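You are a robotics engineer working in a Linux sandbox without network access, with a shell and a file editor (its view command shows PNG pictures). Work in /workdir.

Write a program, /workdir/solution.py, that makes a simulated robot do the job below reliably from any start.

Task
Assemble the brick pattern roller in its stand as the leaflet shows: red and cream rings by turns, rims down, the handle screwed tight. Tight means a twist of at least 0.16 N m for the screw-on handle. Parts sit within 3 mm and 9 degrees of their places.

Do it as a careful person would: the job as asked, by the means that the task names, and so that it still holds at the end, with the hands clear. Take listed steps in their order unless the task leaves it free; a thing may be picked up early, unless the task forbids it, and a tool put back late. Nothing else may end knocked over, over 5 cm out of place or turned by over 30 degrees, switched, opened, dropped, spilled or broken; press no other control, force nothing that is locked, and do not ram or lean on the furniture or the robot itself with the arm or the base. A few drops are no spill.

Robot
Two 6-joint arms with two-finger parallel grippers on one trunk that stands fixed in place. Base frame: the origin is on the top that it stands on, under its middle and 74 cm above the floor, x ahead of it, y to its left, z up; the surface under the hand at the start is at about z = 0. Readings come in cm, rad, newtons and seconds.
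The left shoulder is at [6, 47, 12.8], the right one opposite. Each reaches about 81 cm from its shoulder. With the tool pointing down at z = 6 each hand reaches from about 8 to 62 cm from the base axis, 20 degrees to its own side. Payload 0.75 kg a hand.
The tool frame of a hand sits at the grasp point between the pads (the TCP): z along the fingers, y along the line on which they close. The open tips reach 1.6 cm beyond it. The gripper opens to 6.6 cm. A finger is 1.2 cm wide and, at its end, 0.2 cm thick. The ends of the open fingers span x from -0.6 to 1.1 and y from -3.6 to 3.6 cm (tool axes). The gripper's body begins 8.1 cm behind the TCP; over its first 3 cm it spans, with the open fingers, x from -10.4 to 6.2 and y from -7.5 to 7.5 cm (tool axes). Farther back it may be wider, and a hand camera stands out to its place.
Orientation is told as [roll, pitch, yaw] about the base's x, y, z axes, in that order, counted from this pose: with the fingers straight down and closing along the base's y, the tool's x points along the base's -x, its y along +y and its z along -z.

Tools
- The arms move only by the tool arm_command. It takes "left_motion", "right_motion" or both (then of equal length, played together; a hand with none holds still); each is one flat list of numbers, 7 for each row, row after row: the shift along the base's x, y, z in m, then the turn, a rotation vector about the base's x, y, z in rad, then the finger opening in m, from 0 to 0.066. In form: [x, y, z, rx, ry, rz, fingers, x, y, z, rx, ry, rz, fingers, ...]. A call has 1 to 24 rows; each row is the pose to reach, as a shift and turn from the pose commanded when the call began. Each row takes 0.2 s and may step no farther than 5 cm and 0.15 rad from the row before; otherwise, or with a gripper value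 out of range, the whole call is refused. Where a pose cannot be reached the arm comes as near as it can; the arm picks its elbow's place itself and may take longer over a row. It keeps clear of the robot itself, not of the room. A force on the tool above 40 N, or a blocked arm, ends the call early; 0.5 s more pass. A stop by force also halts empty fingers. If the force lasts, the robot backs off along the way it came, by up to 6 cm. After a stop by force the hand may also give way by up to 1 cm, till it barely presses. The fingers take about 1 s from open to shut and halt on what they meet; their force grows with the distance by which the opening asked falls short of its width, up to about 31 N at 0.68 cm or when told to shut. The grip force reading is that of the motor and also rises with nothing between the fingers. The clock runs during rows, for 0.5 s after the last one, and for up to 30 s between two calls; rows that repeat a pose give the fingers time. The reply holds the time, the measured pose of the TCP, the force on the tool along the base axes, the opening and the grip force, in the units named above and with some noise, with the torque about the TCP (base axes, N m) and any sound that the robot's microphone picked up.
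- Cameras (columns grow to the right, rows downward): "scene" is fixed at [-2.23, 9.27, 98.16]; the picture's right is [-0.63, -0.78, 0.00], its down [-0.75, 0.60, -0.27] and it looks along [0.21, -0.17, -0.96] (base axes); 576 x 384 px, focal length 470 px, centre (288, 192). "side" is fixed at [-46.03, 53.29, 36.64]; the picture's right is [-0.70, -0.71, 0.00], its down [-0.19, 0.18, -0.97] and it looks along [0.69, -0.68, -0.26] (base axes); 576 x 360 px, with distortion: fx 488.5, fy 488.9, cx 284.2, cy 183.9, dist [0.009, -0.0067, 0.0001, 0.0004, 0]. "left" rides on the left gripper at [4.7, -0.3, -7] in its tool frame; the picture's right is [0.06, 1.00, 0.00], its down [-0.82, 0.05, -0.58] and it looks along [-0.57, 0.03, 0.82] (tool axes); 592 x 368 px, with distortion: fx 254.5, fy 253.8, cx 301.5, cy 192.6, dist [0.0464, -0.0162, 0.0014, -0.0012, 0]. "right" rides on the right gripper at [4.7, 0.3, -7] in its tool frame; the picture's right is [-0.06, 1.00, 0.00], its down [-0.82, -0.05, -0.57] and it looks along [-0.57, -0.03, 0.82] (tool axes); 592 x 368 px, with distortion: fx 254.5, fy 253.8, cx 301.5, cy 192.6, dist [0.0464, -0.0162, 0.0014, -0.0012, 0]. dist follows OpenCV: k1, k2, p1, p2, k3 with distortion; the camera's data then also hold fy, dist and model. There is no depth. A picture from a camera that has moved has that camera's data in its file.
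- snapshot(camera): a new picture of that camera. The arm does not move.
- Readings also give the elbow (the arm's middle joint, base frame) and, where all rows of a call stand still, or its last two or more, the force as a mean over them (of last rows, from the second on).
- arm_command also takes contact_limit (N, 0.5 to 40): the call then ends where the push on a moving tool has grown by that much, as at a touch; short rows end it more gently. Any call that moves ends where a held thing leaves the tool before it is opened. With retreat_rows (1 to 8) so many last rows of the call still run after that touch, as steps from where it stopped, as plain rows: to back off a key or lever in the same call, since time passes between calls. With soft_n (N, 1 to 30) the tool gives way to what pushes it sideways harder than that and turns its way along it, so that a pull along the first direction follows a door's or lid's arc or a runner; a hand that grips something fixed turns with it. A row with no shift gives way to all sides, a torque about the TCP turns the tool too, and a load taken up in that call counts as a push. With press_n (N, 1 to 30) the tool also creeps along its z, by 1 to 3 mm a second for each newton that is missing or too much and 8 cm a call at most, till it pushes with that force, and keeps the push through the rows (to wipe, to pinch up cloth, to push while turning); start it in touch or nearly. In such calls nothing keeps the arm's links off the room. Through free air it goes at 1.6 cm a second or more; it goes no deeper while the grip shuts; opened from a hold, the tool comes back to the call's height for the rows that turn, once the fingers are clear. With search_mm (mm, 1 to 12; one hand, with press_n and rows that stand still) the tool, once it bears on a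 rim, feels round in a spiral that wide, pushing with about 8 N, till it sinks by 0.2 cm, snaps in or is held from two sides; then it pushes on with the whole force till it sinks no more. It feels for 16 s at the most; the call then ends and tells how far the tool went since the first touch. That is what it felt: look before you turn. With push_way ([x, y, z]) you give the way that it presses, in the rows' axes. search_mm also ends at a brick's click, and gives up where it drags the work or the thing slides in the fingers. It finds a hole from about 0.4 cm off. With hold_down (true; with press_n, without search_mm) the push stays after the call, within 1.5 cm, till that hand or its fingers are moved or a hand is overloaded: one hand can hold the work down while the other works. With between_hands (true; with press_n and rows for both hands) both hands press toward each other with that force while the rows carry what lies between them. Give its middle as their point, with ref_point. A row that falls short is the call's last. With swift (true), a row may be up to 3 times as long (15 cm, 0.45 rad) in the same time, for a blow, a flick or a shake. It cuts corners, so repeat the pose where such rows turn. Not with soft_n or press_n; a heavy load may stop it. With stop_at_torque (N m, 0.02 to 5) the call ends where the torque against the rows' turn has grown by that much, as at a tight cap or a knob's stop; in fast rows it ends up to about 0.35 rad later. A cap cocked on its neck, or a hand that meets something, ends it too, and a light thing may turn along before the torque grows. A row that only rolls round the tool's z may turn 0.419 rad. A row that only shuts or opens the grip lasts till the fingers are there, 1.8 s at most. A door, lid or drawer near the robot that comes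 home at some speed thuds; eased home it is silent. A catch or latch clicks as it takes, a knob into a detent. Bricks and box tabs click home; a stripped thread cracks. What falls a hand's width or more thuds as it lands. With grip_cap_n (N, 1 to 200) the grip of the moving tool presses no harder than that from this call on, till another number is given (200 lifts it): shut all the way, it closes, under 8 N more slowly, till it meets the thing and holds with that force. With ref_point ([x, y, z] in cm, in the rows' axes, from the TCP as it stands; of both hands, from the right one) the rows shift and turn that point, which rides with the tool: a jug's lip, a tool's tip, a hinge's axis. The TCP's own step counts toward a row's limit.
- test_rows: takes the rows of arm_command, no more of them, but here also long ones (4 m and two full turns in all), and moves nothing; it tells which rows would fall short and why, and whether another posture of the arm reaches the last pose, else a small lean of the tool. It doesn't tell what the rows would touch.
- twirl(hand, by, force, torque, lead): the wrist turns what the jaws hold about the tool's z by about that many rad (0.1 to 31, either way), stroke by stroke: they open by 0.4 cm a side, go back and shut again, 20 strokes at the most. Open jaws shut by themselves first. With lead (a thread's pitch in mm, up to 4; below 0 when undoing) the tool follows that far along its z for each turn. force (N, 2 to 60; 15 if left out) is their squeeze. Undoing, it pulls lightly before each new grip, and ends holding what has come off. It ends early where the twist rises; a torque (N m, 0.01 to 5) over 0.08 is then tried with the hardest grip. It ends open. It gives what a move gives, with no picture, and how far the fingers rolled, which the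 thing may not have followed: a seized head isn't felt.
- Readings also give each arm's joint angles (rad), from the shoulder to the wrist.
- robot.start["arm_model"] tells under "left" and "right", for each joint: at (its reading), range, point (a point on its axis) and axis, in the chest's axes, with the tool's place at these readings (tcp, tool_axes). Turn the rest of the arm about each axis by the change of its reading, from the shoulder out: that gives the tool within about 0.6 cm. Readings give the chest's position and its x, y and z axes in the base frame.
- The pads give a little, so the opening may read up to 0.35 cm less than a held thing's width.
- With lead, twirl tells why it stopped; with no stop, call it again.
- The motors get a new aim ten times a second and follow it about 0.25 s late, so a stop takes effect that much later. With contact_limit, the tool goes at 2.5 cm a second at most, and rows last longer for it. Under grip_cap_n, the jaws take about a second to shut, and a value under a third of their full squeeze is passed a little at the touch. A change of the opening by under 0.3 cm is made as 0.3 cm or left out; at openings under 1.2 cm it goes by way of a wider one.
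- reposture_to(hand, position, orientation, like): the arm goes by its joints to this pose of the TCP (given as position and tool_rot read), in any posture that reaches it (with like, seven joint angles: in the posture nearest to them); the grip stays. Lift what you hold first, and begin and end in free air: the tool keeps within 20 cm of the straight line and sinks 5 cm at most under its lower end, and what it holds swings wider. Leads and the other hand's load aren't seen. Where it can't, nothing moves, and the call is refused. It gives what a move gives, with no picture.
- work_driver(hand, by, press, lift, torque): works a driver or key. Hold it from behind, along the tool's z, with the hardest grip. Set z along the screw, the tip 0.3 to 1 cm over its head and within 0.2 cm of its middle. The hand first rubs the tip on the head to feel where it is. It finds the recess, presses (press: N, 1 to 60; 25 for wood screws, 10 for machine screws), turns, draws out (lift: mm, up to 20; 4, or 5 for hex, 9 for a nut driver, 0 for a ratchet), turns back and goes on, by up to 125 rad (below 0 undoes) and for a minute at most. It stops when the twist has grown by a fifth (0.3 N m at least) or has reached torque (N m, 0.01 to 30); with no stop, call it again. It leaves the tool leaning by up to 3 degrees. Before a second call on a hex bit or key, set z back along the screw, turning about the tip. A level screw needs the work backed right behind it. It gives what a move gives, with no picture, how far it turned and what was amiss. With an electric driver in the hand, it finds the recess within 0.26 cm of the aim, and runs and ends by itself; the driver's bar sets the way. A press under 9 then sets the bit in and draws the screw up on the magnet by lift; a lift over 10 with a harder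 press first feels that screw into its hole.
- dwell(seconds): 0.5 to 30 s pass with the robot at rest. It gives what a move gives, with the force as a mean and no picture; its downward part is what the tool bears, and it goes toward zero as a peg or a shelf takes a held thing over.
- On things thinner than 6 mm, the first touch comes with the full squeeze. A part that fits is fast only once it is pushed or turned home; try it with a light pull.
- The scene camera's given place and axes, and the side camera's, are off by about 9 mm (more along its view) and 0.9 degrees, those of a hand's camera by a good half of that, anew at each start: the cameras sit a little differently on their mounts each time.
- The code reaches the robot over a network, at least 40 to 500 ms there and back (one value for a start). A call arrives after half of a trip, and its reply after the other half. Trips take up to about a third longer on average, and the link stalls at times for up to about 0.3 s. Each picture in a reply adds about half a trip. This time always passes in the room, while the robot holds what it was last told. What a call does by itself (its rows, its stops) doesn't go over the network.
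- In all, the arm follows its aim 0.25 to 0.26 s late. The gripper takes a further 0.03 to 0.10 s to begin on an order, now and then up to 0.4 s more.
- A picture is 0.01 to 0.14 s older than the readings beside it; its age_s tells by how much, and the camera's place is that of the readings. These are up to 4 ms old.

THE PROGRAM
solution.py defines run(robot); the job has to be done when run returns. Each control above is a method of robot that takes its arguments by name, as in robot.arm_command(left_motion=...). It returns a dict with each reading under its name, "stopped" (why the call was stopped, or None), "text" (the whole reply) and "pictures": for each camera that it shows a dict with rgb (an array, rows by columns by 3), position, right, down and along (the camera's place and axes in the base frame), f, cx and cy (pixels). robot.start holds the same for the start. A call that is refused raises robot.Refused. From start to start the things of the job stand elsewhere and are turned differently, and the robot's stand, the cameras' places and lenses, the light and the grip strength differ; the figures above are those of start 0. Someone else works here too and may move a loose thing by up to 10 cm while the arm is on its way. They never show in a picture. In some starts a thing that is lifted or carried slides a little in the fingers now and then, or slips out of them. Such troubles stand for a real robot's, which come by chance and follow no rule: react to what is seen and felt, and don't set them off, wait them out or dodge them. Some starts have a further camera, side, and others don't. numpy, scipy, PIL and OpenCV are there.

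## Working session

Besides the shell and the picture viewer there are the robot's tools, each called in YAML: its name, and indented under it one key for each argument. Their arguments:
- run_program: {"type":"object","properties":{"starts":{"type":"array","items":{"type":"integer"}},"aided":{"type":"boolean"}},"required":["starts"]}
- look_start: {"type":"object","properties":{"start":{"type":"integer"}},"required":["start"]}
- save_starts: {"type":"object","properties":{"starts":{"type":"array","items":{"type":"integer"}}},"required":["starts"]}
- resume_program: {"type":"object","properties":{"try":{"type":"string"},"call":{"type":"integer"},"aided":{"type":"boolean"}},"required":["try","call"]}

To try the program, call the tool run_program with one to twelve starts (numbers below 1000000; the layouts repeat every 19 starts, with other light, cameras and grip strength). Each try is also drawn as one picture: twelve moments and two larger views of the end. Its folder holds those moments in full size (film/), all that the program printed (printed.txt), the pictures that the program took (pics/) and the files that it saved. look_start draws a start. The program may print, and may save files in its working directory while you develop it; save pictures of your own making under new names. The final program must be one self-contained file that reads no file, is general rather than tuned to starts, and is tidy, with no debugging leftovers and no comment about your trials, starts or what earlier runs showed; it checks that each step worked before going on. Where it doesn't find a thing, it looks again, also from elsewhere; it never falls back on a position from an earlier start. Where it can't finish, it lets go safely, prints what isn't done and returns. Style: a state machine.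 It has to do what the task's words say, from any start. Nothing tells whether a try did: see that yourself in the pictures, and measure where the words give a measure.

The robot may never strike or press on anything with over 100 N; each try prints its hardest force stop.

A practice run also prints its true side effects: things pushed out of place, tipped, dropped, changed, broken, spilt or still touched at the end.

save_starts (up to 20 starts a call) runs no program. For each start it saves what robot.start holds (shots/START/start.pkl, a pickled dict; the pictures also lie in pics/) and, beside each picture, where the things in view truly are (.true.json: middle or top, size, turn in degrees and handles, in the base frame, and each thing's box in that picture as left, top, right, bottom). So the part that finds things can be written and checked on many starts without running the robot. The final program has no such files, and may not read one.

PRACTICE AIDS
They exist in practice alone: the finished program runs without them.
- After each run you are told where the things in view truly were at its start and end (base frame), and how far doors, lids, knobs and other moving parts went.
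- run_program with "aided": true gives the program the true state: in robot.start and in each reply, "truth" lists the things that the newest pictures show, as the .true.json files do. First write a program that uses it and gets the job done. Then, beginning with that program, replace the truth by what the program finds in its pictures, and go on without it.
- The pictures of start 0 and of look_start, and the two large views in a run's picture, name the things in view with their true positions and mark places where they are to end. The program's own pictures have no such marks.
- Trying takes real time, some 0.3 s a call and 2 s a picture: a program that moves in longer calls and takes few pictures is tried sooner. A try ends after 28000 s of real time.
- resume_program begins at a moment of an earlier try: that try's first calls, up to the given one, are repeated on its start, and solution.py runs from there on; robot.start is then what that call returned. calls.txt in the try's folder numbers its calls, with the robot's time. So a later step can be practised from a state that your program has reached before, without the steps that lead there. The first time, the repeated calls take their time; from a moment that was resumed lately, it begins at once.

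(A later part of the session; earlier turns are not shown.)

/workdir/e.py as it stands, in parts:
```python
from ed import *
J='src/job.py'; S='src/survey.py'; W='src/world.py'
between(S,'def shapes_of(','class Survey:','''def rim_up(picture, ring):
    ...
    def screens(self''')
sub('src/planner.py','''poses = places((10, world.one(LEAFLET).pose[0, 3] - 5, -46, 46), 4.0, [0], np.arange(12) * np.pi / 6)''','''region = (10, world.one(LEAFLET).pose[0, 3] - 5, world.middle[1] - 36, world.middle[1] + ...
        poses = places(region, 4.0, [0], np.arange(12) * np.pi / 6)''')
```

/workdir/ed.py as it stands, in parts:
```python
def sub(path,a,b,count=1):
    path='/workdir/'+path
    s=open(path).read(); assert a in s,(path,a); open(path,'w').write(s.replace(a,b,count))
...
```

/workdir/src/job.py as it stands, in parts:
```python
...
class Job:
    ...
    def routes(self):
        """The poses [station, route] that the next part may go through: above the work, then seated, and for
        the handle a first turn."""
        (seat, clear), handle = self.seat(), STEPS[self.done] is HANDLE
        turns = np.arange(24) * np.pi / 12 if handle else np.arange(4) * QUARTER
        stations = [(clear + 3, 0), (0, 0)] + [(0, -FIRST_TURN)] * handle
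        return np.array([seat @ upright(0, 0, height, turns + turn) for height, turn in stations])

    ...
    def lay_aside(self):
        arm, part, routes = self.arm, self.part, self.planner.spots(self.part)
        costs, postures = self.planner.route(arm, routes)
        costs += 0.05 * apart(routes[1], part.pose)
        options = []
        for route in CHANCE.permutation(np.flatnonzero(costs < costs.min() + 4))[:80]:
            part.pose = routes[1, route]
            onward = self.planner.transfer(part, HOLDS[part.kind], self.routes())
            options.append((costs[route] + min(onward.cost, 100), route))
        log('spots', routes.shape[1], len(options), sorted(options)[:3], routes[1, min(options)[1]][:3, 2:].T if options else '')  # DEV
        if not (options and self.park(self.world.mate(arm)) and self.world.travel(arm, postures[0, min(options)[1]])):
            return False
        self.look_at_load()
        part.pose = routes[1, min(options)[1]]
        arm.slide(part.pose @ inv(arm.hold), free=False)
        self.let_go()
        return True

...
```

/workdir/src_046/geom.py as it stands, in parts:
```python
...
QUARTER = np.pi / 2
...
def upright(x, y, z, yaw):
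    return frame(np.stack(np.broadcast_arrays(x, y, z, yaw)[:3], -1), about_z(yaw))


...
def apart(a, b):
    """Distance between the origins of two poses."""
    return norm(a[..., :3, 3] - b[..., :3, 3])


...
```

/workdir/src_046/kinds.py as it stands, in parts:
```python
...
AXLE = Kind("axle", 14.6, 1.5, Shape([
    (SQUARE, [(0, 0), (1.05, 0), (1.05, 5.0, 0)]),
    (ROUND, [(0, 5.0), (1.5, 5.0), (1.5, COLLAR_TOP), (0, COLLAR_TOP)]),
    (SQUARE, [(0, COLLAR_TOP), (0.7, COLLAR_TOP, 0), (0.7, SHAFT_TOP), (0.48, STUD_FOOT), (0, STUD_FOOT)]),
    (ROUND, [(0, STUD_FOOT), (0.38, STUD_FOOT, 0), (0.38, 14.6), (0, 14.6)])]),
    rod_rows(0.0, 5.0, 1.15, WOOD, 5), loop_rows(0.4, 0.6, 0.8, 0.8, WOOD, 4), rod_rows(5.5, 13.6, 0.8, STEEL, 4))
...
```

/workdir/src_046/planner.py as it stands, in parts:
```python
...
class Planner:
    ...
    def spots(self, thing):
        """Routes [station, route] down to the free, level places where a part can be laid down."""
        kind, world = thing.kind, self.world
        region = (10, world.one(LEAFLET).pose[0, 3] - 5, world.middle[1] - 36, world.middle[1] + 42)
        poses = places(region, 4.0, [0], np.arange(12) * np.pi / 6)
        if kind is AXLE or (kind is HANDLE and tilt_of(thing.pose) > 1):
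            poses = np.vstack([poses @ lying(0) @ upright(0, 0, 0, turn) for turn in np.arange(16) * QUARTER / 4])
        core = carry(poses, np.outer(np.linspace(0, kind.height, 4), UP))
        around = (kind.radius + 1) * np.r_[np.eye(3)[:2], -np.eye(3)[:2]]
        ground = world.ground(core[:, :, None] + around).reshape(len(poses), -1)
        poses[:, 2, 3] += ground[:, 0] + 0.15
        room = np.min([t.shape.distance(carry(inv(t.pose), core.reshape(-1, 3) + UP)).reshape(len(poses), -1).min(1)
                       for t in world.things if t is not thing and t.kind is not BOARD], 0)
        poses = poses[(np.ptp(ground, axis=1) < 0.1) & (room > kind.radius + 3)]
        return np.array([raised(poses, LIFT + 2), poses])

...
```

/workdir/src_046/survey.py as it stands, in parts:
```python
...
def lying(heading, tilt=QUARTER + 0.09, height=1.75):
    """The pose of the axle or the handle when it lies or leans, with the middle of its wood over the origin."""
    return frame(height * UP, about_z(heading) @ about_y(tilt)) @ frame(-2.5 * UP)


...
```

run_program:
  starts: [5017,4997,4998,5001,5004,5005,5008,5010]

```text
start 5017: the program ran to its end; ended at 1037 s after 762 calls; force stops 0; side effects: none; picture: runs/047_start5017/film.png
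truly, at the start (base frame, cm): roller stand middle [17.5, -2.0, 2.5], turned -97.0 degrees; roller axle middle [43.8, -21.1, 1.4], turned -73.0 degrees; end disc middle [11.5, -19.0, 1.3], turned -90.0 degrees; red pattern ring middle [11.2, 22.1, 1.4], turned -90.0 degrees; cream pattern ring middle [18.2, 14.4, 1.4], turned 76.0 degrees; red pattern ring middle [11.1, 13.1, 1.4], turned -90.0 degrees; cream pattern ring middle [31.2, 23.1, 1.4], turned -78.0 degrees; red pattern ring middle [19.7, 22.1, 1.4], turned -90.0 degrees; cream pattern ring middle [33.3, 11.1, 1.2], turned 60.0 degrees; end disc middle [25.5, -19.0, 1.3], turned -90.0 degrees; screw-on handle middle [11.5, -28.0, 3.6], turned -90.0 degrees; roller leaflet middle [48.6, 1.3, 13.3], turned -90.0 degrees; axle parts board middle [19.5, -23.5, 1.9], turned -90.0 degrees; ring parts board middle [19.7, 17.6, 0.4], turned -90.0 degrees; grey trial tile middle [51.0, -41.5, 0.4], turned -99.0 degrees
truly, at the end (base frame, cm): roller stand middle [17.5, -2.0, 2.5], turned -97.0 degrees; roller axle middle [17.5, -2.0, 9.1], turned 81.0 degrees; end disc middle [17.5, -2.0, 15.1], turned -102.0 degrees; red pattern ring middle [17.5, -2.0, 13.0], turned -101.0 degrees; cream pattern ring middle [17.5, -2.0, 14.1], turned 78.0 degrees; red pattern ring middle [17.5, -2.0, 8.6], turned 80.0 degrees; cream pattern ring middle [17.5, -2.0, 11.9], turned -101.0 degrees; red pattern ring middle [17.5, -2.0, 10.8], turned -101.0 degrees; cream pattern ring middle [17.5, -2.0, 9.7], turned -100.0 degrees; end disc middle [17.5, -2.0, 7.6], turned -9.0 degrees; screw-on handle middle [17.5, -2.0, 18.3], turned -23.0 degrees; axle parts board middle [19.4, -23.5, 1.9], turned -90.0 degrees; sealed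 plaster tub middle [48.5, 56.5, 6.4], turned -75.0 degrees; ring parts board middle [19.7, 17.6, 0.4], turned -90.0 degrees; grey trial tile middle [51.0, -41.5, 0.4], turned -99.0 degrees; red trial tile middle [51.0, -58.5, 0.4], turned -84.0 degrees
Setback: the axle lay awkwardly.
Setback: the axle can't be put on as it is held.
Setback: the red ring can't be put on as it is held.
Setback: the cream ring did not go on.
Setback: the end disc can't be put on as it is held.
The roller is assembled, and its handle is tightened to 0.39 N m.

start 4997: the program ran to its end; ended at 116 s after 59 calls; force stops 0; side effects: none; picture: runs/047_start4997/film.png
truly, at the start (base frame, cm): roller stand middle [17.3, -2.1, 2.5], turned -89.0 degrees; roller axle middle [25.5, -27.5, 8.3], turned -90.0 degrees; end disc middle [11.5, -19.0, 1.3], turned -90.0 degrees; red pattern ring middle [11.0, 21.0, 1.4], turned -90.0 degrees; cream pattern ring middle [17.7, 12.0, 1.4], turned 1.0 degrees; red pattern ring middle [8.7, 13.3, 1.4], turned 76.0 degrees; cream pattern ring middle [28.0, 21.0, 1.4], turned -90.0 degrees; red pattern ring middle [20.9, 24.8, 1.4], turned -85.0 degrees; cream pattern ring middle [26.3, 12.9, 1.4], turned -59.0 degrees; end disc middle [25.5, -19.0, 1.3], turned -90.0 degrees; screw-on handle middle [11.5, -28.0, 3.6], turned -90.0 degrees; roller leaflet middle [46.6, -9.7, 13.3], turned -89.0 degrees; ring parts board middle [19.5, 16.5, 0.4], turned -90.0 degrees; axle parts board middle [19.5, -23.5, 1.9], turned -90.0 degrees; grey trial tile middle [51.0, -41.5, 0.4], turned -99.0 degrees
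truly, at the end (base frame, cm): roller stand middle [17.3, -2.1, 2.5], turned -89.0 degrees; roller axle middle [25.4, -15.2, 2.4], turned 74.0 degrees; end disc middle [11.4, -19.0, 1.3], turned -90.0 degrees; red pattern ring middle [11.0, 21.0, 1.4], turned -90.0 degrees; cream pattern ring middle [17.7, 12.0, 1.4], turned 1.0 degrees; red pattern ring middle [8.7, 13.3, 1.4], turned 76.0 degrees; cream pattern ring middle [28.0, 21.0, 1.4], turned -90.0 degrees; red pattern ring middle [20.9, 24.8, 1.4], turned -85.0 degrees; cream pattern ring middle [26.3, 12.9, 1.4], turned -59.0 degrees; end disc middle [25.2, -18.0, 1.3], turned -94.0 degrees; screw-on handle middle [11.4, -28.0, 3.6], turned -90.0 degrees; axle parts board middle [19.4, -23.6, 1.9], turned -90.0 degrees; sealed plaster tub middle [48.5, 56.5, 6.4], turned -75.0 degrees; grey trial tile middle [51.0, -41.5, 0.4], turned -99.0 degrees; ring parts board middle [19.5, 16.5, 0.4], turned -90.0 degrees; red trial tile middle [51.0, -58.5, 0.4], turned -84.0 degrees
Setback: the axle can't be put on as it is held.
Setback: the axle could not be laid down.
Setback: the axle could not be laid down.
Setback: the axle could not be laid down.
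Setback: the axle could not be laid down.
Setback: the axle could not be laid down.
Setback: the axle could not be laid down.
Setback: the axle could not be laid down.
Setback: the axle could not be laid down.
Setback: the axle could not be laid down.
Setback: the axle could not be laid down.
Stopped: the axle could not be laid down. Still to be put on: axle, end disc, red ring, cream ring, red ring, cream ring, red ring, cream ring, end disc, handle. The handle is not screwed home.

start 4998: the program ran to its end; ended at 1151 s after 793 calls; force stops 0; side effects: none; picture: runs/047_start4998/film.png
truly, at the start (base frame, cm): roller stand middle [17.5, -2.0, 2.5], turned -97.0 degrees; roller axle middle [43.8, -21.1, 1.4], turned -73.0 degrees; end disc middle [11.5, -19.0, 1.3], turned -90.0 degrees; red pattern ring middle [11.2, 22.1, 1.4], turned -90.0 degrees; cream pattern ring middle [18.2, 14.4, 1.4], turned 76.0 degrees; red pattern ring middle [11.1, 13.1, 1.4], turned -90.0 degrees; cream pattern ring middle [31.2, 23.1, 1.4], turned -78.0 degrees; red pattern ring middle [19.7, 22.1, 1.4], turned -90.0 degrees; cream pattern ring middle [33.3, 11.1, 1.2], turned 60.0 degrees; end disc middle [25.5, -19.0, 1.3], turned -90.0 degrees; screw-on handle middle [11.5, -28.0, 3.6], turned -90.0 degrees; roller leaflet middle [48.6, 1.3, 13.3], turned -90.0 degrees; ring parts board middle [19.7, 17.6, 0.4], turned -90.0 degrees; axle parts board middle [19.5, -23.5, 1.9], turned -90.0 degrees; grey trial tile middle [51.0, -41.5, 0.4], turned -99.0 degrees
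truly, at the end (base frame, cm): roller stand middle [17.5, -2.0, 2.5], turned -97.0 degrees; roller axle middle [17.5, -2.0, 9.1], turned 81.0 degrees; end disc middle [17.5, -2.0, 15.1], turned -103.0 degrees; red pattern ring middle [17.5, -2.0, 13.0], turned -101.0 degrees; cream pattern ring middle [17.5, -2.0, 14.1], turned 78.0 degrees; red pattern ring middle [17.5, -2.0, 10.8], turned -100.0 degrees; cream pattern ring middle [17.5, -2.0, 11.9], turned -101.0 degrees; red pattern ring middle [17.5, -2.0, 8.6], turned 81.0 degrees; cream pattern ring middle [17.5, -2.0, 9.7], turned -100.0 degrees; end disc middle [17.5, -2.0, 7.6], turned 171.0 degrees; screw-on handle middle [17.5, -2.0, 18.3], turned 72.0 degrees; axle parts board middle [19.5, -23.5, 1.9], turned -90.0 degrees; sealed plaster tub middle [48.5, 56.5, 6.4], turned -75.0 degrees; ring parts board middle [19.6, 17.7, 0.4], turned -90.0 degrees; grey trial tile middle [51.0, -41.5, 0.4], turned -99.0 degrees; red trial tile middle [51.0, -58.5, 0.4], turned -84.0 degrees
Setback: the axle lay awkwardly.
Setback: the axle can't be put on as it is held.
Setback: the axle did not go on.
Setback: the axle did not go on.
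Setback: the red ring can't be put on as it is held.
Setback: the end disc can't be put on as it is held.
The roller is assembled, and its handle is tightened to 0.31 N m.

start 5001: the program ran to its end; ended at 1097 s after 723 calls; force stops 0; side effects: none; picture: runs/047_start5001/film.png
truly, at the start (base frame, cm): roller stand middle [21.4, -8.2, 2.5], turned -79.0 degrees; roller axle middle [44.5, -22.2, 5.7], turned -175.0 degrees; end disc middle [38.6, -30.4, 1.0], turned -177.0 degrees; red pattern ring middle [13.9, 16.0, 1.4], turned 135.0 degrees; cream pattern ring middle [24.5, 7.0, 1.4], turned -90.0 degrees; red pattern ring middle [16.0, 7.0, 1.4], turned -90.0 degrees; cream pattern ring middle [38.1, 10.6, 1.2], turned -91.0 degrees; red pattern ring middle [24.4, 17.2, 1.4], turned -27.0 degrees; cream pattern ring middle [30.8, 8.6, 1.4], turned 82.0 degrees; end disc middle [30.5, -24.0, 1.3], turned -90.0 degrees; screw-on handle middle [16.5, -33.0, 3.6], turned -90.0 degrees; ring parts board middle [24.5, 11.5, 0.4], turned -90.0 degrees; roller leaflet middle [53.7, -5.8, 13.3], turned -89.0 degrees; axle parts board middle [24.5, -28.5, 1.9], turned -90.0 degrees; grey trial tile middle [56.0, -46.5, 0.4], turned -99.0 degrees
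truly, at the end (base frame, cm): roller stand middle [21.4, -8.2, 2.5], turned -79.0 degrees; roller axle middle [21.4, -8.2, 9.1], turned -81.0 degrees; end disc middle [21.4, -8.3, 7.6], turned -82.0 degrees; red pattern ring middle [21.4, -8.2, 13.0], turned -174.0 degrees; cream pattern ring middle [21.4, -8.2, 14.1], turned -175.0 degrees; red pattern ring middle [21.4, -8.2, 8.6], turned 97.0 degrees; cream pattern ring middle [21.4, -8.2, 11.9], turned -174.0 degrees; red pattern ring middle [21.4, -8.2, 10.8], turned 7.0 degrees; cream pattern ring middle [21.4, -8.2, 9.7], turned 97.0 degrees; end disc middle [21.4, -8.2, 15.1], turned -85.0 degrees; screw-on handle middle [21.4, -8.2, 18.3], turned 12.0 degrees; axle parts board middle [24.4, -28.5, 1.9], turned -90.0 degrees; sealed plaster tub middle [53.5, 51.5, 6.4], turned -75.0 degrees; ring parts board middle [24.5, 11.5, 0.4], turned -90.0 degrees; grey trial tile middle [56.0, -46.5, 0.4], turned -99.0 degrees
Setback: the axle can't be put on as it is held.
Setback: the red ring can't be put on as it is held.
Setback: the cream ring is not as it was seen.
Setback: the end disc can't be put on as it is held.
The roller is assembled, and its handle is tightened to 0.34 N m.

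start 5004: the program ran to its end; ended at 119 s after 59 calls; force stops 0; side effects: none; picture: runs/047_start5004/film.png
truly, at the start (base frame, cm): roller stand middle [22.2, 3.0, 2.5], turned -83.0 degrees; roller axle middle [37.1, -24.8, 8.1], turned 13.0 degrees; end disc middle [16.5, -14.0, 1.3], turned -90.0 degrees; red pattern ring middle [12.8, 26.6, 1.4], turned -137.0 degrees; cream pattern ring middle [25.4, 19.1, 1.4], turned -122.0 degrees; red pattern ring middle [16.0, 17.0, 1.4], turned -90.0 degrees; cream pattern ring middle [37.9, 31.1, 1.1], turned -84.0 degrees; red pattern ring middle [23.0, 29.2, 1.4], turned -34.0 degrees; cream pattern ring middle [33.0, 17.0, 1.4], turned -90.0 degrees; end disc middle [30.5, -14.0, 1.3], turned -90.0 degrees; screw-on handle middle [16.5, -23.0, 3.6], turned -90.0 degrees; ring parts board middle [24.5, 21.5, 0.4], turned -90.0 degrees; axle parts board middle [24.5, -18.5, 1.9], turned -90.0 degrees; roller leaflet middle [52.1, -2.4, 13.3], turned -90.0 degrees; sealed plaster tub middle [53.5, 61.5, 6.4], turned -75.0 degrees
truly, at the end (base frame, cm): roller stand middle [22.2, 3.0, 2.5], turned -83.0 degrees; roller axle middle [36.9, -24.7, 8.1], turned 13.0 degrees; end disc middle [16.5, -14.0, 1.3], turned -90.0 degrees; red pattern ring middle [12.8, 26.6, 1.4], turned -137.0 degrees; cream pattern ring middle [25.4, 19.1, 1.4], turned -122.0 degrees; red pattern ring middle [16.0, 17.0, 1.4], turned -90.0 degrees; cream pattern ring middle [37.9, 31.1, 1.1], turned -84.0 degrees; red pattern ring middle [23.0, 29.2, 1.4], turned -34.0 degrees; cream pattern ring middle [33.0, 17.0, 1.4], turned -90.0 degrees; end disc middle [30.5, -14.0, 1.3], turned -90.0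 degrees; screw-on handle middle [16.5, -23.0, 3.6], turned -90.0 degrees; ring parts board middle [24.5, 21.5, 0.4], turned -90.0 degrees; axle parts board middle [24.5, -18.5, 1.9], turned -90.0 degrees; sealed plaster tub middle [53.5, 61.5, 6.4], turned -75.0 degrees; grey trial tile middle [56.0, -36.5, 0.4], turned -99.0 degrees; red trial tile middle [56.0, -53.5, 0.4], turned -84.0 degrees
Setback: the axle can't be put on as it is held.
Setback: the axle could not be laid down.
Setback: the axle could not be laid down.
Setback: the axle could not be laid down.
Setback: the axle could not be laid down.
Setback: the axle could not be laid down.
Setback: the axle could not be laid down.
Setback: the axle could not be laid down.
Setback: the axle could not be laid down.
Setback: the axle could not be laid down.
Setback: the axle could not be laid down.
Stopped: the axle could not be laid down. Still to be put on: axle, end disc, red ring, cream ring, red ring, cream ring, red ring, cream ring, end disc, handle. The handle is not screwed home.

start 5005: the program ran to its end; ended at 1093 s after 797 calls; force stops 0; side effects: none; picture: runs/047_start5005/film.png
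truly, at the start (base frame, cm): roller stand middle [21.6, -2.1, 2.5], turned -88.0 degrees; roller axle middle [49.3, -33.4, 1.3], turned -85.0 degrees; end disc middle [16.5, -19.0, 1.3], turned -90.0 degrees; red pattern ring middle [16.0, 21.0, 1.4], turned -90.0 degrees; cream pattern ring middle [24.5, 12.0, 1.4], turned -90.0 degrees; red pattern ring middle [17.5, 13.7, 1.4], turned 147.0 degrees; cream pattern ring middle [33.3, 18.7, 1.4], turned 56.0 degrees; red pattern ring middle [27.1, 26.9, 1.1], turned 164.0 degrees; cream pattern ring middle [33.0, 12.0, 1.4], turned -90.0 degrees; end disc middle [30.5, -19.0, 1.3], turned -90.0 degrees; screw-on handle middle [16.5, -28.0, 3.6], turned -90.0 degrees; ring parts board middle [24.5, 16.5, 0.4], turned -90.0 degrees; axle parts board middle [24.5, -23.5, 1.9], turned -90.0 degrees; roller leaflet middle [52.4, -0.6, 13.3], turned -91.0 degrees; grey trial tile middle [56.0, -41.5, 0.4], turned -99.0 degrees
truly, at the end (base frame, cm): roller stand middle [21.6, -2.1, 2.5], turned -88.0 degrees; roller axle middle [21.6, -2.1, 9.1], turned -1.0 degrees; end disc middle [21.6, -2.1, 15.1], turned 176.0 degrees; red pattern ring middle [21.6, -2.1, 13.0], turned -93.0 degrees; cream pattern ring middle [21.6, -2.1, 14.1], turned -3.0 degrees; red pattern ring middle [21.6, -2.1, 10.8], turned 178.0 degrees; cream pattern ring middle [21.6, -2.1, 9.7], turned 88.0 degrees; red pattern ring middle [21.6, -2.1, 8.6], turned -2.0 degrees; cream pattern ring middle [21.6, -2.1, 11.9], turned -93.0 degrees; end disc middle [21.6, -2.1, 7.6], turned -91.0 degrees; screw-on handle middle [21.6, -2.1, 18.3], turned 9.0 degrees; axle parts board middle [24.5, -23.5, 1.9], turned -90.0 degrees; ring parts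 board middle [24.5, 16.5, 0.4], turned -90.0 degrees; sealed plaster tub middle [53.5, 56.5, 6.4], turned -75.0 degrees; grey trial tile middle [56.0, -41.5, 0.4], turned -99.0 degrees
Setback: the axle lay awkwardly.
Setback: the axle can't be put on as it is held.
Setback: the axle did not go on.
Setback: the axle did not go on.
Setback: the red ring can't be put on as it is held.
Setback: the cream ring is not to be seen on the work.
Setback: the end disc can't be put on as it is held.
The roller is assembled, and its handle is tightened to 0.33 N m.

start 5008: the program ran to its end; ended at 1167 s after 775 calls; force stops 0; side effects: none; picture: runs/047_start5008/film.png
truly, at the start (base frame, cm): roller stand middle [17.5, -3.8, 2.5], turned -76.0 degrees; roller axle middle [43.1, -32.5, 1.4], turned -98.0 degrees; end disc middle [11.5, -19.0, 1.3], turned -90.0 degrees; red pattern ring middle [10.5, 18.8, 1.4], turned 4.0 degrees; cream pattern ring middle [19.8, 12.3, 1.4], turned -92.0 degrees; red pattern ring middle [11.3, 12.5, 1.4], turned -92.0 degrees; cream pattern ring middle [27.0, 24.8, 1.4], turned 122.0 degrees; red pattern ring middle [18.8, 26.9, 1.2], turned 96.0 degrees; cream pattern ring middle [29.6, 12.2, 1.4], turned 82.0 degrees; end disc middle [25.5, -19.0, 1.3], turned -90.0 degrees; screw-on handle middle [11.5, -28.0, 3.6], turned -90.0 degrees; roller leaflet middle [48.0, -2.9, 13.3], turned -91.0 degrees; ring parts board middle [20.0, 16.8, 0.4], turned -92.0 degrees; axle parts board middle [19.5, -23.5, 1.9], turned -90.0 degrees; grey trial tile middle [51.0, -41.6, 0.4], turned -98.0 degrees
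truly, at the end (base frame, cm): roller stand middle [17.5, -3.8, 2.5], turned -76.0 degrees; roller axle middle [17.5, -3.8, 9.1], turned 12.0 degrees; end disc middle [17.5, -3.8, 7.7], turned -168.0 degrees; red pattern ring middle [17.5, -3.8, 10.8], turned 11.0 degrees; cream pattern ring middle [17.5, -3.8, 14.1], turned -80.0 degrees; red pattern ring middle [17.5, -3.7, 13.0], turned -80.0 degrees; cream pattern ring middle [17.5, -3.7, 9.7], turned 101.0 degrees; red pattern ring middle [17.5, -3.8, 8.6], turned 102.0 degrees; cream pattern ring middle [17.5, -3.7, 11.9], turned 101.0 degrees; end disc middle [17.5, -3.8, 15.1], turned -81.0 degrees; screw-on handle middle [17.5, -3.8, 18.3], turned 85.0 degrees; axle parts board middle [19.5, -23.5, 1.9], turned -90.0 degrees; sealed plaster tub middle [48.5, 56.5, 6.4], turned -75.0 degrees; ring parts board middle [20.0, 16.8, 0.4], turned -92.0 degrees; grey trial tile middle [51.0, -41.6, 0.4], turned -98.0 degrees; red trial tile middle [51.0, -58.5, 0.4], turned -84.0 degrees
Setback: the axle lay awkwardly.
Setback: the axle can't be put on as it is held.
Setback: the red ring is not as it was seen.
Setback: the red ring can't be put on as it is held.
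Setback: the end disc can't be put on as it is held.
The roller is assembled, and its handle is tightened to 0.37 N m.

start 5010: the program ran to its end; ended at 1278 s after 718 calls; force stops 0; side effects: none; picture: runs/047_start5010/film.png
truly, at the start (base frame, cm): roller stand middle [18.2, -4.8, 2.5], turned -92.0 degrees; roller axle middle [44.1, -30.4, 1.3], turned -79.0 degrees; end disc middle [11.5, -19.0, 1.3], turned -90.0 degrees; red pattern ring middle [11.0, 21.0, 1.4], turned -90.0 degrees; cream pattern ring middle [24.2, 12.4, 1.4], turned -25.0 degrees; red pattern ring middle [11.8, 14.4, 1.4], turned 22.0 degrees; cream pattern ring middle [31.1, 22.9, 1.4], turned -55.0 degrees; red pattern ring middle [22.0, 24.9, 1.4], turned -26.0 degrees; cream pattern ring middle [33.0, 12.3, 1.2], turned 74.0 degrees; end disc middle [25.5, -19.0, 1.3], turned -90.0 degrees; screw-on handle middle [11.5, -28.0, 3.6], turned -90.0 degrees; roller leaflet middle [48.5, -4.7, 13.3], turned -89.0 degrees; axle parts board middle [19.5, -23.5, 1.9], turned -90.0 degrees; ring parts board middle [19.5, 16.5, 0.4], turned -90.0 degrees; grey trial tile middle [51.0, -41.5, 0.4], turned -99.0 degrees
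truly, at the end (base frame, cm): roller stand middle [18.2, -4.8, 2.5], turned -92.0 degrees; roller axle middle [18.2, -4.8, 9.1], turned 86.0 degrees; end disc middle [18.3, -4.8, 7.6], turned -95.0 degrees; red pattern ring middle [18.2, -4.8, 13.0], turned -7.0 degrees; cream pattern ring middle [18.2, -4.8, 14.1], turned -8.0 degrees; red pattern ring middle [18.3, -4.8, 10.8], turned 84.0 degrees; cream pattern ring middle [18.2, -4.8, 11.9], turned -97.0 degrees; red pattern ring middle [18.2, -4.8, 8.6], turned 85.0 degrees; cream pattern ring middle [18.2, -4.8, 9.7], turned -6.0 degrees; end disc middle [18.2, -4.8, 15.1], turned 172.0 degrees; screw-on handle middle [18.2, -4.8, 18.3], turned -16.0 degrees; axle parts board middle [19.5, -23.5, 1.9], turned -90.0 degrees; sealed plaster tub middle [48.5, 56.5, 6.4], turned -75.0 degrees; grey trial tile middle [51.0, -41.5, 0.4], turned -99.0 degrees; ring parts board middle [19.5, 16.5, 0.4], turned -90.0 degrees; red trial tile middle [51.0, -58.5, 0.4], turned -84.0 degrees
Setback: the axle lay awkwardly.
Setback: the axle can't be put on as it is held.
Setback: the red ring can't be put on as it is held.
Setback: the end disc is not as it was seen.
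Setback: the end disc can't be put on as it is held.
The roller is assembled, and its handle is tightened to 0.35 N m.
```

```bash
cd /workdir; cat > /tmp/e2.py <<'EOF'
from ed import *
sub('src/planner.py', '''            poses = np.vstack([poses @ lying(0) @ upright(0, 0, 0, turn) for turn in np.arange(16) * QUARTER / 4])
''', '''            poses = np.vstack([poses] + [poses @ lying(0) @ upright(0, 0, 0, turn) for turn in np.arange(16) * QUARTER / 4])
''')
sub('src/job.py', '''        costs += 0.05 * apart(routes[1], part.pose)
''', '''        standing = routes[1, :, 2, 2] > 0.9
        costs += 0.05 * apart(routes[1], part.pose) + 10 * standing * (part.kind is AXLE)
''')
EOF
python /tmp/e2.py; grep -n "def lying" -A8 src/*.py; grep -n "def tilt_of" -A4 src/geom.py; python build.py
cat > stunt.py <<'EOF'
_seen = set()
def stunts(job, state):
    if state == 'carry' and job.done == 0 and job.done not in _seen:
        _seen.add(job.done); job.setbacks += ['pretended'] * 6
    if job.done >= 1 and state == 'choose':
        return 'finish'
EOF
grep -n "spots" runs/047_*/log.txt | cut -c1-220 | head -30
```

```text
src/survey.py:111:def lying(heading, tilt=QUARTER + 0.09, height=1.75):
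src/survey.py-112-    """The pose of the axle or the handle when it lies or leans, with the middle of its wood over the origin."""
src/survey.py-113-    return frame(height * UP, about_z(heading) @ about_y(tilt)) @ frame(-2.5 * UP)
src/survey.py-114-
src/survey.py-115-
src/survey.py-116-def resting(kind):
src/survey.py-117-    """The ways in which a loose part may be at rest over the origin, each as a list of poses."""
src/survey.py-118-    ways = [[np.eye(4)]]
src/survey.py-119-    if kind not in WASHERS:
116:def tilt_of(pose):
117-    return np.arccos(np.clip(pose[2, 2], -1, 1))
118-
119-
120-def axes_from(z, x):
2087 lines
runs/047_start4997/log.txt:91:105 spots 3744 0 [] 
runs/047_start4997/log.txt:94:105 spots 3744 0 [] 
runs/047_start4997/log.txt:97:105 spots 3744 0 [] 
runs/047_start4997/log.txt:100:105 spots 3744 0 [] 
runs/047_start4997/log.txt:103:105 spots 3744 0 [] 
runs/047_start4997/log.txt:106:105 spots 3744 0 [] 
runs/047_start4997/log.txt:109:105 spots 3744 0 [] 
runs/047_start4997/log.txt:112:105 spots 3744 0 [] 
runs/047_start4997/log.txt:115:105 spots 3744 0 [] 
runs/047_start4997/log.txt:118:105 spots 3744 0 [] 
runs/047_start4997/log.txt:121:105 spots 3744 0 [] 
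runs/047_start4998/log.txt:98:115 spots 3696 80 [(6.04076484113045, 119), (6.0872213503612, 118), (6.226148347440276, 95)] [[  0.863   0.498  -0.09 ] [ 27.844 -40.113   2.125]]
runs/047_start4998/log.txt:129:140 spots 3696 70 [(6.656305473854905, 125), (6.730460756801326, 101), (6.849015404509943, 78)] [[  0.863  -0.498  -0.09 ] [ 27.844 -37.623   2.125]]
runs/047_start4998/log.txt:464:377 spots 408 80 [(8.994591228888755, 230), (9.029611948510414, 137), (9.054725944084666, 242)] [[ 0.     0.     1.   ] [30.    -6.868  0.15 ]]
runs/047_start4998/log.txt:974:665 spots 588 80 [(7.193252984556174, 405), (7.359529793564832, 49), (7.522317097686564, 404)] [[ 0.     0.     1.   ] [30.    -6.868  0.15 ]]
runs/047_start5001/log.txt:93:110 spots 5392 80 [(7.417608968744503, 179), (7.434263505076391, 209), (7.631165679443933, 173)] [[  0.863  -0.498  -0.09 ] [ 31.844 -42.86    2.125]]
runs/047_start5001/log.txt:311:255 spots 648 80 [(6.8034733543013335, 413), (6.9147487290363046, 329), (7.110634176654425, 330)] [[ 0.     0.     1.   ] [38.    -8.105  0.15 ]]
runs/047_start5001/log.txt:900:644 spots 864 80 [(6.3435806197025855, 486), (6.579779550802148, 397), (6.627833297851835, 408)] [[  0.      0.      1.   ] [ 34.    -24.128   0.95 ]]
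runs/047_start5004/log.txt:88:108 spots 3792 0 [] 
runs/047_start5004/log.txt:91:108 spots 3792 0 [] 
runs/047_start5004/log.txt:94:108 spots 3792 0 [] 
runs/047_start5004/log.txt:97:108 spots 3792 0 [] 
runs/047_start5004/log.txt:100:108 spots 3792 0 [] 
runs/047_start5004/log.txt:103:108 spots 3792 0 [] 
runs/047_start5004/log.txt:106:108 spots 3792 0 [] 
runs/047_start5004/log.txt:109:108 spots 3792 0 [] 
runs/047_start5004/log.txt:112:108 spots 3792 0 [] 
runs/047_start5004/log.txt:115:108 spots 3792 0 [] 
runs/047_start5004/log.txt:118:108 spots 3792 0 [] 
runs/047_start5005/log.txt:91:102 spots 4208 80 [(7.034147687865021, 238), (7.13697574227815, 233), (7.166280985540752, 164)] [[  0.498  -0.863  -0.09 ] [ 40.755 -29.194   2.125]]
```

run_program:
  starts: [4997,4999,5004,5006,5011,5015]

```text
start 4997: the program ran to its end; ended at 212 s after 125 calls; force stops 0; side effects: none; picture: runs/048_start4997/film.png
truly, at the start (base frame, cm): roller stand middle [17.3, -2.1, 2.5], turned -89.0 degrees; roller axle middle [25.5, -27.5, 8.3], turned -90.0 degrees; end disc middle [11.5, -19.0, 1.3], turned -90.0 degrees; red pattern ring middle [11.0, 21.0, 1.4], turned -90.0 degrees; cream pattern ring middle [17.7, 12.0, 1.4], turned 1.0 degrees; red pattern ring middle [8.7, 13.3, 1.4], turned 76.0 degrees; cream pattern ring middle [28.0, 21.0, 1.4], turned -90.0 degrees; red pattern ring middle [20.9, 24.8, 1.4], turned -85.0 degrees; cream pattern ring middle [26.3, 12.9, 1.4], turned -59.0 degrees; end disc middle [25.5, -19.0, 1.3], turned -90.0 degrees; screw-on handle middle [11.5, -28.0, 3.6], turned -90.0 degrees; roller leaflet middle [46.6, -9.7, 13.3], turned -89.0 degrees; ring parts board middle [19.5, 16.5, 0.4],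 turned -90.0 degrees; axle parts board middle [19.5, -23.5, 1.9], turned -90.0 degrees; grey trial tile middle [51.0, -41.5, 0.4], turned -99.0 degrees
truly, at the end (base frame, cm): roller stand middle [17.3, -2.1, 2.5], turned -89.0 degrees; roller axle middle [17.4, -2.1, 9.1], turned -89.0 degrees; end disc middle [11.4, -19.0, 1.3], turned -90.0 degrees; red pattern ring middle [11.0, 21.0, 1.4], turned -90.0 degrees; cream pattern ring middle [17.7, 12.0, 1.4], turned 1.0 degrees; red pattern ring middle [8.7, 13.3, 1.4], turned 76.0 degrees; cream pattern ring middle [28.0, 21.0, 1.4], turned -90.0 degrees; red pattern ring middle [20.9, 24.8, 1.4], turned -85.0 degrees; cream pattern ring middle [26.3, 12.9, 1.4], turned -59.0 degrees; end disc middle [25.4, -19.1, 1.3], turned -90.0 degrees; screw-on handle middle [11.3, -28.0, 3.6], turned -90.0 degrees; axle parts board middle [19.4, -23.6, 1.9], turned -90.0 degrees; sealed plaster tub middle [48.5, 56.5, 6.4], turned -75.0 degrees; grey trial tile middle [51.0, -41.5, 0.4], turned -99.0 degrees; ring parts board middle [19.5, 16.5, 0.4], turned -90.0 degrees; red trial tile middle [51.0, -58.5, 0.4], turned -84.0 degrees
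Setback: the axle can't be put on as it is held.
Setback: the axle did not go on.
The roller is assembled, and its handle is tightened to 0.00 N m.

start 4999: the program ran to its end; ended at 192 s after 93 calls; force stops 0; side effects: none; picture: runs/048_start4999/film.png
truly, at the start (base frame, cm): roller stand middle [28.5, -9.1, 2.5], turned -82.0 degrees; roller axle middle [35.5, -32.5, 8.3], turned -90.0 degrees; end disc middle [21.5, -24.0, 1.3], turned -90.0 degrees; red pattern ring middle [16.6, 16.8, 1.4], turned 90.0 degrees; cream pattern ring middle [29.5, 7.0, 1.4], turned -90.0 degrees; red pattern ring middle [21.0, 7.0, 1.4], turned -90.0 degrees; cream pattern ring middle [38.0, 16.0, 1.4], turned -90.0 degrees; red pattern ring middle [29.2, 19.3, 1.4], turned 170.0 degrees; cream pattern ring middle [39.1, 8.5, 1.4], turned 108.0 degrees; end disc middle [35.5, -24.0, 1.3], turned -90.0 degrees; screw-on handle middle [21.5, -33.0, 3.6], turned -90.0 degrees; axle parts board middle [29.5, -28.5, 1.9], turned -90.0 degrees; ring parts board middle [29.5, 11.5, 0.4], turned -90.0 degrees; roller leaflet middle [57.1, -10.6, 13.3], turned -86.0 degrees; grey trial tile middle [61.0, -46.5, 0.4], turned -99.0 degrees
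truly, at the end (base frame, cm): roller stand middle [28.5, -9.1, 2.5], turned -82.0 degrees; roller axle middle [28.5, -9.1, 9.1], turned 8.0 degrees; end disc middle [21.5, -24.0, 1.3], turned -90.0 degrees; red pattern ring middle [16.6, 16.8, 1.4], turned 90.0 degrees; cream pattern ring middle [29.5, 7.0, 1.4], turned -90.0 degrees; red pattern ring middle [21.0, 7.0, 1.4], turned -90.0 degrees; cream pattern ring middle [38.0, 16.0, 1.4], turned -90.0 degrees; red pattern ring middle [29.2, 19.3, 1.4], turned 170.0 degrees; cream pattern ring middle [39.1, 8.5, 1.4], turned 108.0 degrees; end disc middle [35.5, -24.0, 1.3], turned -90.0 degrees; screw-on handle middle [21.4, -33.0, 3.6], turned -90.0 degrees; axle parts board middle [29.4, -28.5, 1.9], turned -90.0 degrees; ring parts board middle [29.5, 11.5, 0.4], turned -90.0 degrees
Setback: the axle can't be put on as it is held.
The roller is assembled, and its handle is tightened to 0.00 N m.

start 5004: the program ran to its end; ended at 344 s after 226 calls; force stops 0; side effects: none; picture: runs/048_start5004/film.png
truly, at the start (base frame, cm): roller stand middle [22.2, 3.0, 2.5], turned -83.0 degrees; roller axle middle [37.1, -24.8, 8.1], turned 13.0 degrees; end disc middle [16.5, -14.0, 1.3], turned -90.0 degrees; red pattern ring middle [12.8, 26.6, 1.4], turned -137.0 degrees; cream pattern ring middle [25.4, 19.1, 1.4], turned -122.0 degrees; red pattern ring middle [16.0, 17.0, 1.4], turned -90.0 degrees; cream pattern ring middle [37.9, 31.1, 1.1], turned -84.0 degrees; red pattern ring middle [23.0, 29.2, 1.4], turned -34.0 degrees; cream pattern ring middle [33.0, 17.0, 1.4], turned -90.0 degrees; end disc middle [30.5, -14.0, 1.3], turned -90.0 degrees; screw-on handle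 middle [16.5, -23.0, 3.6], turned -90.0 degrees; ring parts board middle [24.5, 21.5, 0.4], turned -90.0 degrees; axle parts board middle [24.5, -18.5, 1.9], turned -90.0 degrees; roller leaflet middle [52.1, -2.4, 13.3], turned -90.0 degrees; sealed plaster tub middle [53.5, 61.5, 6.4], turned -75.0 degrees
truly, at the end (base frame, cm): roller stand middle [22.2, 3.0, 2.5], turned -83.0 degrees; roller axle middle [22.2, 3.0, 9.1], turned 97.0 degrees; end disc middle [16.5, -14.0, 1.3], turned -90.0 degrees; red pattern ring middle [12.8, 26.6, 1.4], turned -137.0 degrees; cream pattern ring middle [25.4, 19.1, 1.4], turned -122.0 degrees; red pattern ring middle [16.0, 17.0, 1.4], turned -90.0 degrees; cream pattern ring middle [37.9, 31.1, 1.1], turned -84.0 degrees; red pattern ring middle [23.0, 29.2, 1.4], turned -34.0 degrees; cream pattern ring middle [33.0, 17.0, 1.4], turned -90.0 degrees; end disc middle [30.5, -14.0, 1.3], turned -90.0 degrees; screw-on handle middle [16.5, -23.0, 3.6], turned -90.0 degrees; ring parts board middle [24.5, 21.5, 0.4], turned -90.0 degrees; axle parts board middle [24.5, -18.5, 1.9], turned -90.0 degrees; sealed plaster tub middle [53.5, 61.5, 6.4], turned -75.0 degrees; grey trial tile middle [56.0, -36.5, 0.4], turned -99.0 degrees; red trial tile middle [56.0, -53.5, 0.4], turned -84.0 degrees
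Setback: the axle can't be put on as it is held.
Setback: the axle did not go on.
Setback: the axle did not go on.
Setback: the axle did not go on.
Setback: the axle did not go on.
Setback: the axle did not go on.
The roller is assembled, and its handle is tightened to 0.00 N m.

start 5006: the program ran to its end; ended at 167 s after 93 calls; force stops 0; side effects: none; picture: runs/048_start5006/film.png
truly, at the start (base frame, cm): roller stand middle [27.1, -4.0, 2.5], turned -94.0 degrees; roller axle middle [35.5, -27.5, 8.3], turned -90.0 degrees; end disc middle [21.5, -19.0, 1.3], turned -90.0 degrees; red pattern ring middle [24.8, 21.5, 1.4], turned 28.0 degrees; cream pattern ring middle [29.5, 12.0, 1.4], turned -90.0 degrees; red pattern ring middle [20.7, 13.5, 1.4], turned -177.0 degrees; cream pattern ring middle [41.2, 19.1, 1.4], turned 168.0 degrees; red pattern ring middle [33.9, 26.5, 1.2], turned 163.0 degrees; cream pattern ring middle [38.0, 12.0, 1.4], turned -90.0 degrees; end disc middle [35.5, -19.0, 1.3], turned -90.0 degrees; screw-on handle middle [21.5, -28.0, 3.6], turned -90.0 degrees; axle parts board middle [29.5, -23.5, 1.9], turned -90.0 degrees; ring parts board middle [29.5, 16.5, 0.4], turned -90.0 degrees; roller leaflet middle [58.3, -3.0, 13.3], turned -90.0 degrees; grey trial tile middle [61.0, -41.5, 0.4], turned -99.0 degrees
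truly, at the end (base frame, cm): roller stand middle [27.1, -4.0, 2.5], turned -94.0 degrees; roller axle middle [27.1, -3.9, 9.1], turned -4.0 degrees; end disc middle [21.5, -19.0, 1.3], turned -90.0 degrees; red pattern ring middle [24.8, 21.5, 1.4], turned 28.0 degrees; cream pattern ring middle [29.5, 12.0, 1.4], turned -90.0 degrees; red pattern ring middle [20.7, 13.5, 1.4], turned -177.0 degrees; cream pattern ring middle [41.2, 19.1, 1.4], turned 168.0 degrees; red pattern ring middle [33.9, 26.5, 1.2], turned 163.0 degrees; cream pattern ring middle [38.0, 12.0, 1.4], turned -90.0 degrees; end disc middle [35.5, -19.1, 1.3], turned -90.0 degrees; screw-on handle middle [21.4, -28.0, 3.6], turned -90.0 degrees; axle parts board middle [29.4, -23.5, 1.9], turned -90.0 degrees; ring parts board middle [29.5, 16.5, 0.4], turned -90.0 degrees; sealed plaster tub middle [58.5, 56.5, 6.4], turned -75.0 degrees
Setback: the axle can't be put on as it is held.
The roller is assembled, and its handle is tightened to 0.00 N m.

start 5011: the program ran to its end; ended at 202 s after 98 calls; force stops 0; side effects: none; picture: runs/048_start5011/film.png
truly, at the start (base frame, cm): roller stand middle [16.1, -3.0, 2.5], turned -99.0 degrees; roller axle middle [24.9, -27.9, 8.3], turned -88.0 degrees; end disc middle [10.6, -19.8, 1.3], turned -88.0 degrees; red pattern ring middle [13.6, 20.6, 1.4], turned -77.0 degrees; cream pattern ring middle [19.8, 13.2, 1.4], turned -92.0 degrees; red pattern ring middle [11.3, 13.6, 1.4], turned -92.0 degrees; cream pattern ring middle [28.6, 21.9, 1.4], turned -92.0 degrees; red pattern ring middle [20.6, 20.0, 1.4], turned -178.0 degrees; cream pattern ring middle [32.7, 14.0, 1.4], turned 65.0 degrees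; end disc middle [32.5, -23.5, 1.1], turned -83.0 degrees; screw-on handle middle [10.9, -28.8, 3.6], turned -88.0 degrees; roller leaflet middle [47.5, -4.1, 13.3], turned -89.0 degrees; axle parts board middle [18.8, -24.1, 1.9], turned -88.0 degrees; ring parts board middle [19.9, 17.7, 0.4], turned -92.0 degrees; grey trial tile middle [51.0, -41.5, 0.4], turned -99.0 degrees
truly, at the end (base frame, cm): roller stand middle [16.1, -3.0, 2.5], turned -99.0 degrees; roller axle middle [16.0, -3.1, 9.1], turned 81.0 degrees; end disc middle [10.6, -19.9, 1.3], turned -88.0 degrees; red pattern ring middle [13.6, 20.6, 1.4], turned -77.0 degrees; cream pattern ring middle [19.8, 13.2, 1.4], turned -92.0 degrees; red pattern ring middle [11.3, 13.6, 1.4], turned -92.0 degrees; cream pattern ring middle [28.6, 21.9, 1.4], turned -92.0 degrees; red pattern ring middle [20.6, 20.0, 1.4], turned -178.0 degrees; cream pattern ring middle [32.7, 14.0, 1.4], turned 65.0 degrees; end disc middle [32.4, -23.6, 1.1], turned -83.0 degrees; screw-on handle middle [10.8, -28.9, 3.6], turned -88.0 degrees; axle parts board middle [18.7, -24.1, 1.9], turned -88.0 degrees; sealed plaster tub middle [48.5, 56.5, 6.4], turned -75.0 degrees; grey trial tile middle [51.0, -41.5, 0.4], turned -99.0 degrees; ring parts board middle [19.9, 17.7, 0.4], turned -92.0 degrees; red trial tile middle [51.0, -58.5, 0.4], turned -84.0 degrees
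Setback: the axle can't be put on as it is held.
The roller is assembled, and its handle is tightened to 0.00 N m.

start 5015: the program ran to its end; ended at 201 s after 126 calls; force stops 0; side effects: none; picture: runs/048_start5015/film.png
truly, at the start (base frame, cm): roller stand middle [16.7, 2.2, 2.5], turned -89.0 degrees; roller axle middle [25.5, -22.5, 8.3], turned -90.0 degrees; end disc middle [33.3, -13.3, 1.1], turned 0.0 degrees; red pattern ring middle [7.4, 25.9, 1.4], turned -180.0 degrees; cream pattern ring middle [23.0, 20.3, 1.4], turned -40.0 degrees; red pattern ring middle [11.0, 17.0, 1.4], turned -90.0 degrees; cream pattern ring middle [27.0, 31.3, 1.3], turned 71.0 degrees; red pattern ring middle [19.3, 28.8, 1.4], turned 72.0 degrees; cream pattern ring middle [32.4, 16.9, 1.4], turned 176.0 degrees; end disc middle [25.5, -14.0, 1.3], turned -90.0 degrees; screw-on handle middle [11.5, -23.0, 3.6], turned -90.0 degrees; ring parts board middle [19.5, 21.5, 0.4], turned -90.0 degrees; roller leaflet middle [47.9, 0.0, 13.3], turned -88.0 degrees; axle parts board middle [19.5, -18.5, 1.9], turned -90.0 degrees; sealed plaster tub middle [48.5, 61.5, 6.4], turned -75.0 degrees
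truly, at the end (base frame, cm): roller stand middle [16.7, 2.2, 2.5], turned -89.0 degrees; roller axle middle [16.7, 2.2, 9.1], turned 1.0 degrees; end disc middle [33.3, -13.4, 1.1], turned 1.0 degrees; red pattern ring middle [7.4, 25.9, 1.4], turned -180.0 degrees; cream pattern ring middle [23.0, 20.3, 1.4], turned -40.0 degrees; red pattern ring middle [11.0, 17.0, 1.4], turned -90.0 degrees; cream pattern ring middle [27.0, 31.3, 1.3], turned 71.0 degrees; red pattern ring middle [19.3, 28.8, 1.4], turned 72.0 degrees; cream pattern ring middle [32.4, 16.9, 1.4], turned 176.0 degrees; end disc middle [25.4, -14.1, 1.3], turned -90.0 degrees; screw-on handle middle [11.4, -23.0, 3.6], turned -90.0 degrees; ring parts board middle [19.5, 21.5, 0.4], turned -90.0 degrees; axle parts board middle [19.4, -18.6, 1.9], turned -90.0 degrees; sealed plaster tub middle [48.5, 61.5, 6.4], turned -75.0 degrees; grey trial tile middle [51.0, -36.5, 0.4], turned -99.0 degrees; red trial tile middle [51.0, -53.5, 0.4], turned -84.0 degrees
Setback: the axle can't be put on as it is held.
Setback: the axle did not go on.
The roller is assembled, and its handle is tightened to 0.00 N m.
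```

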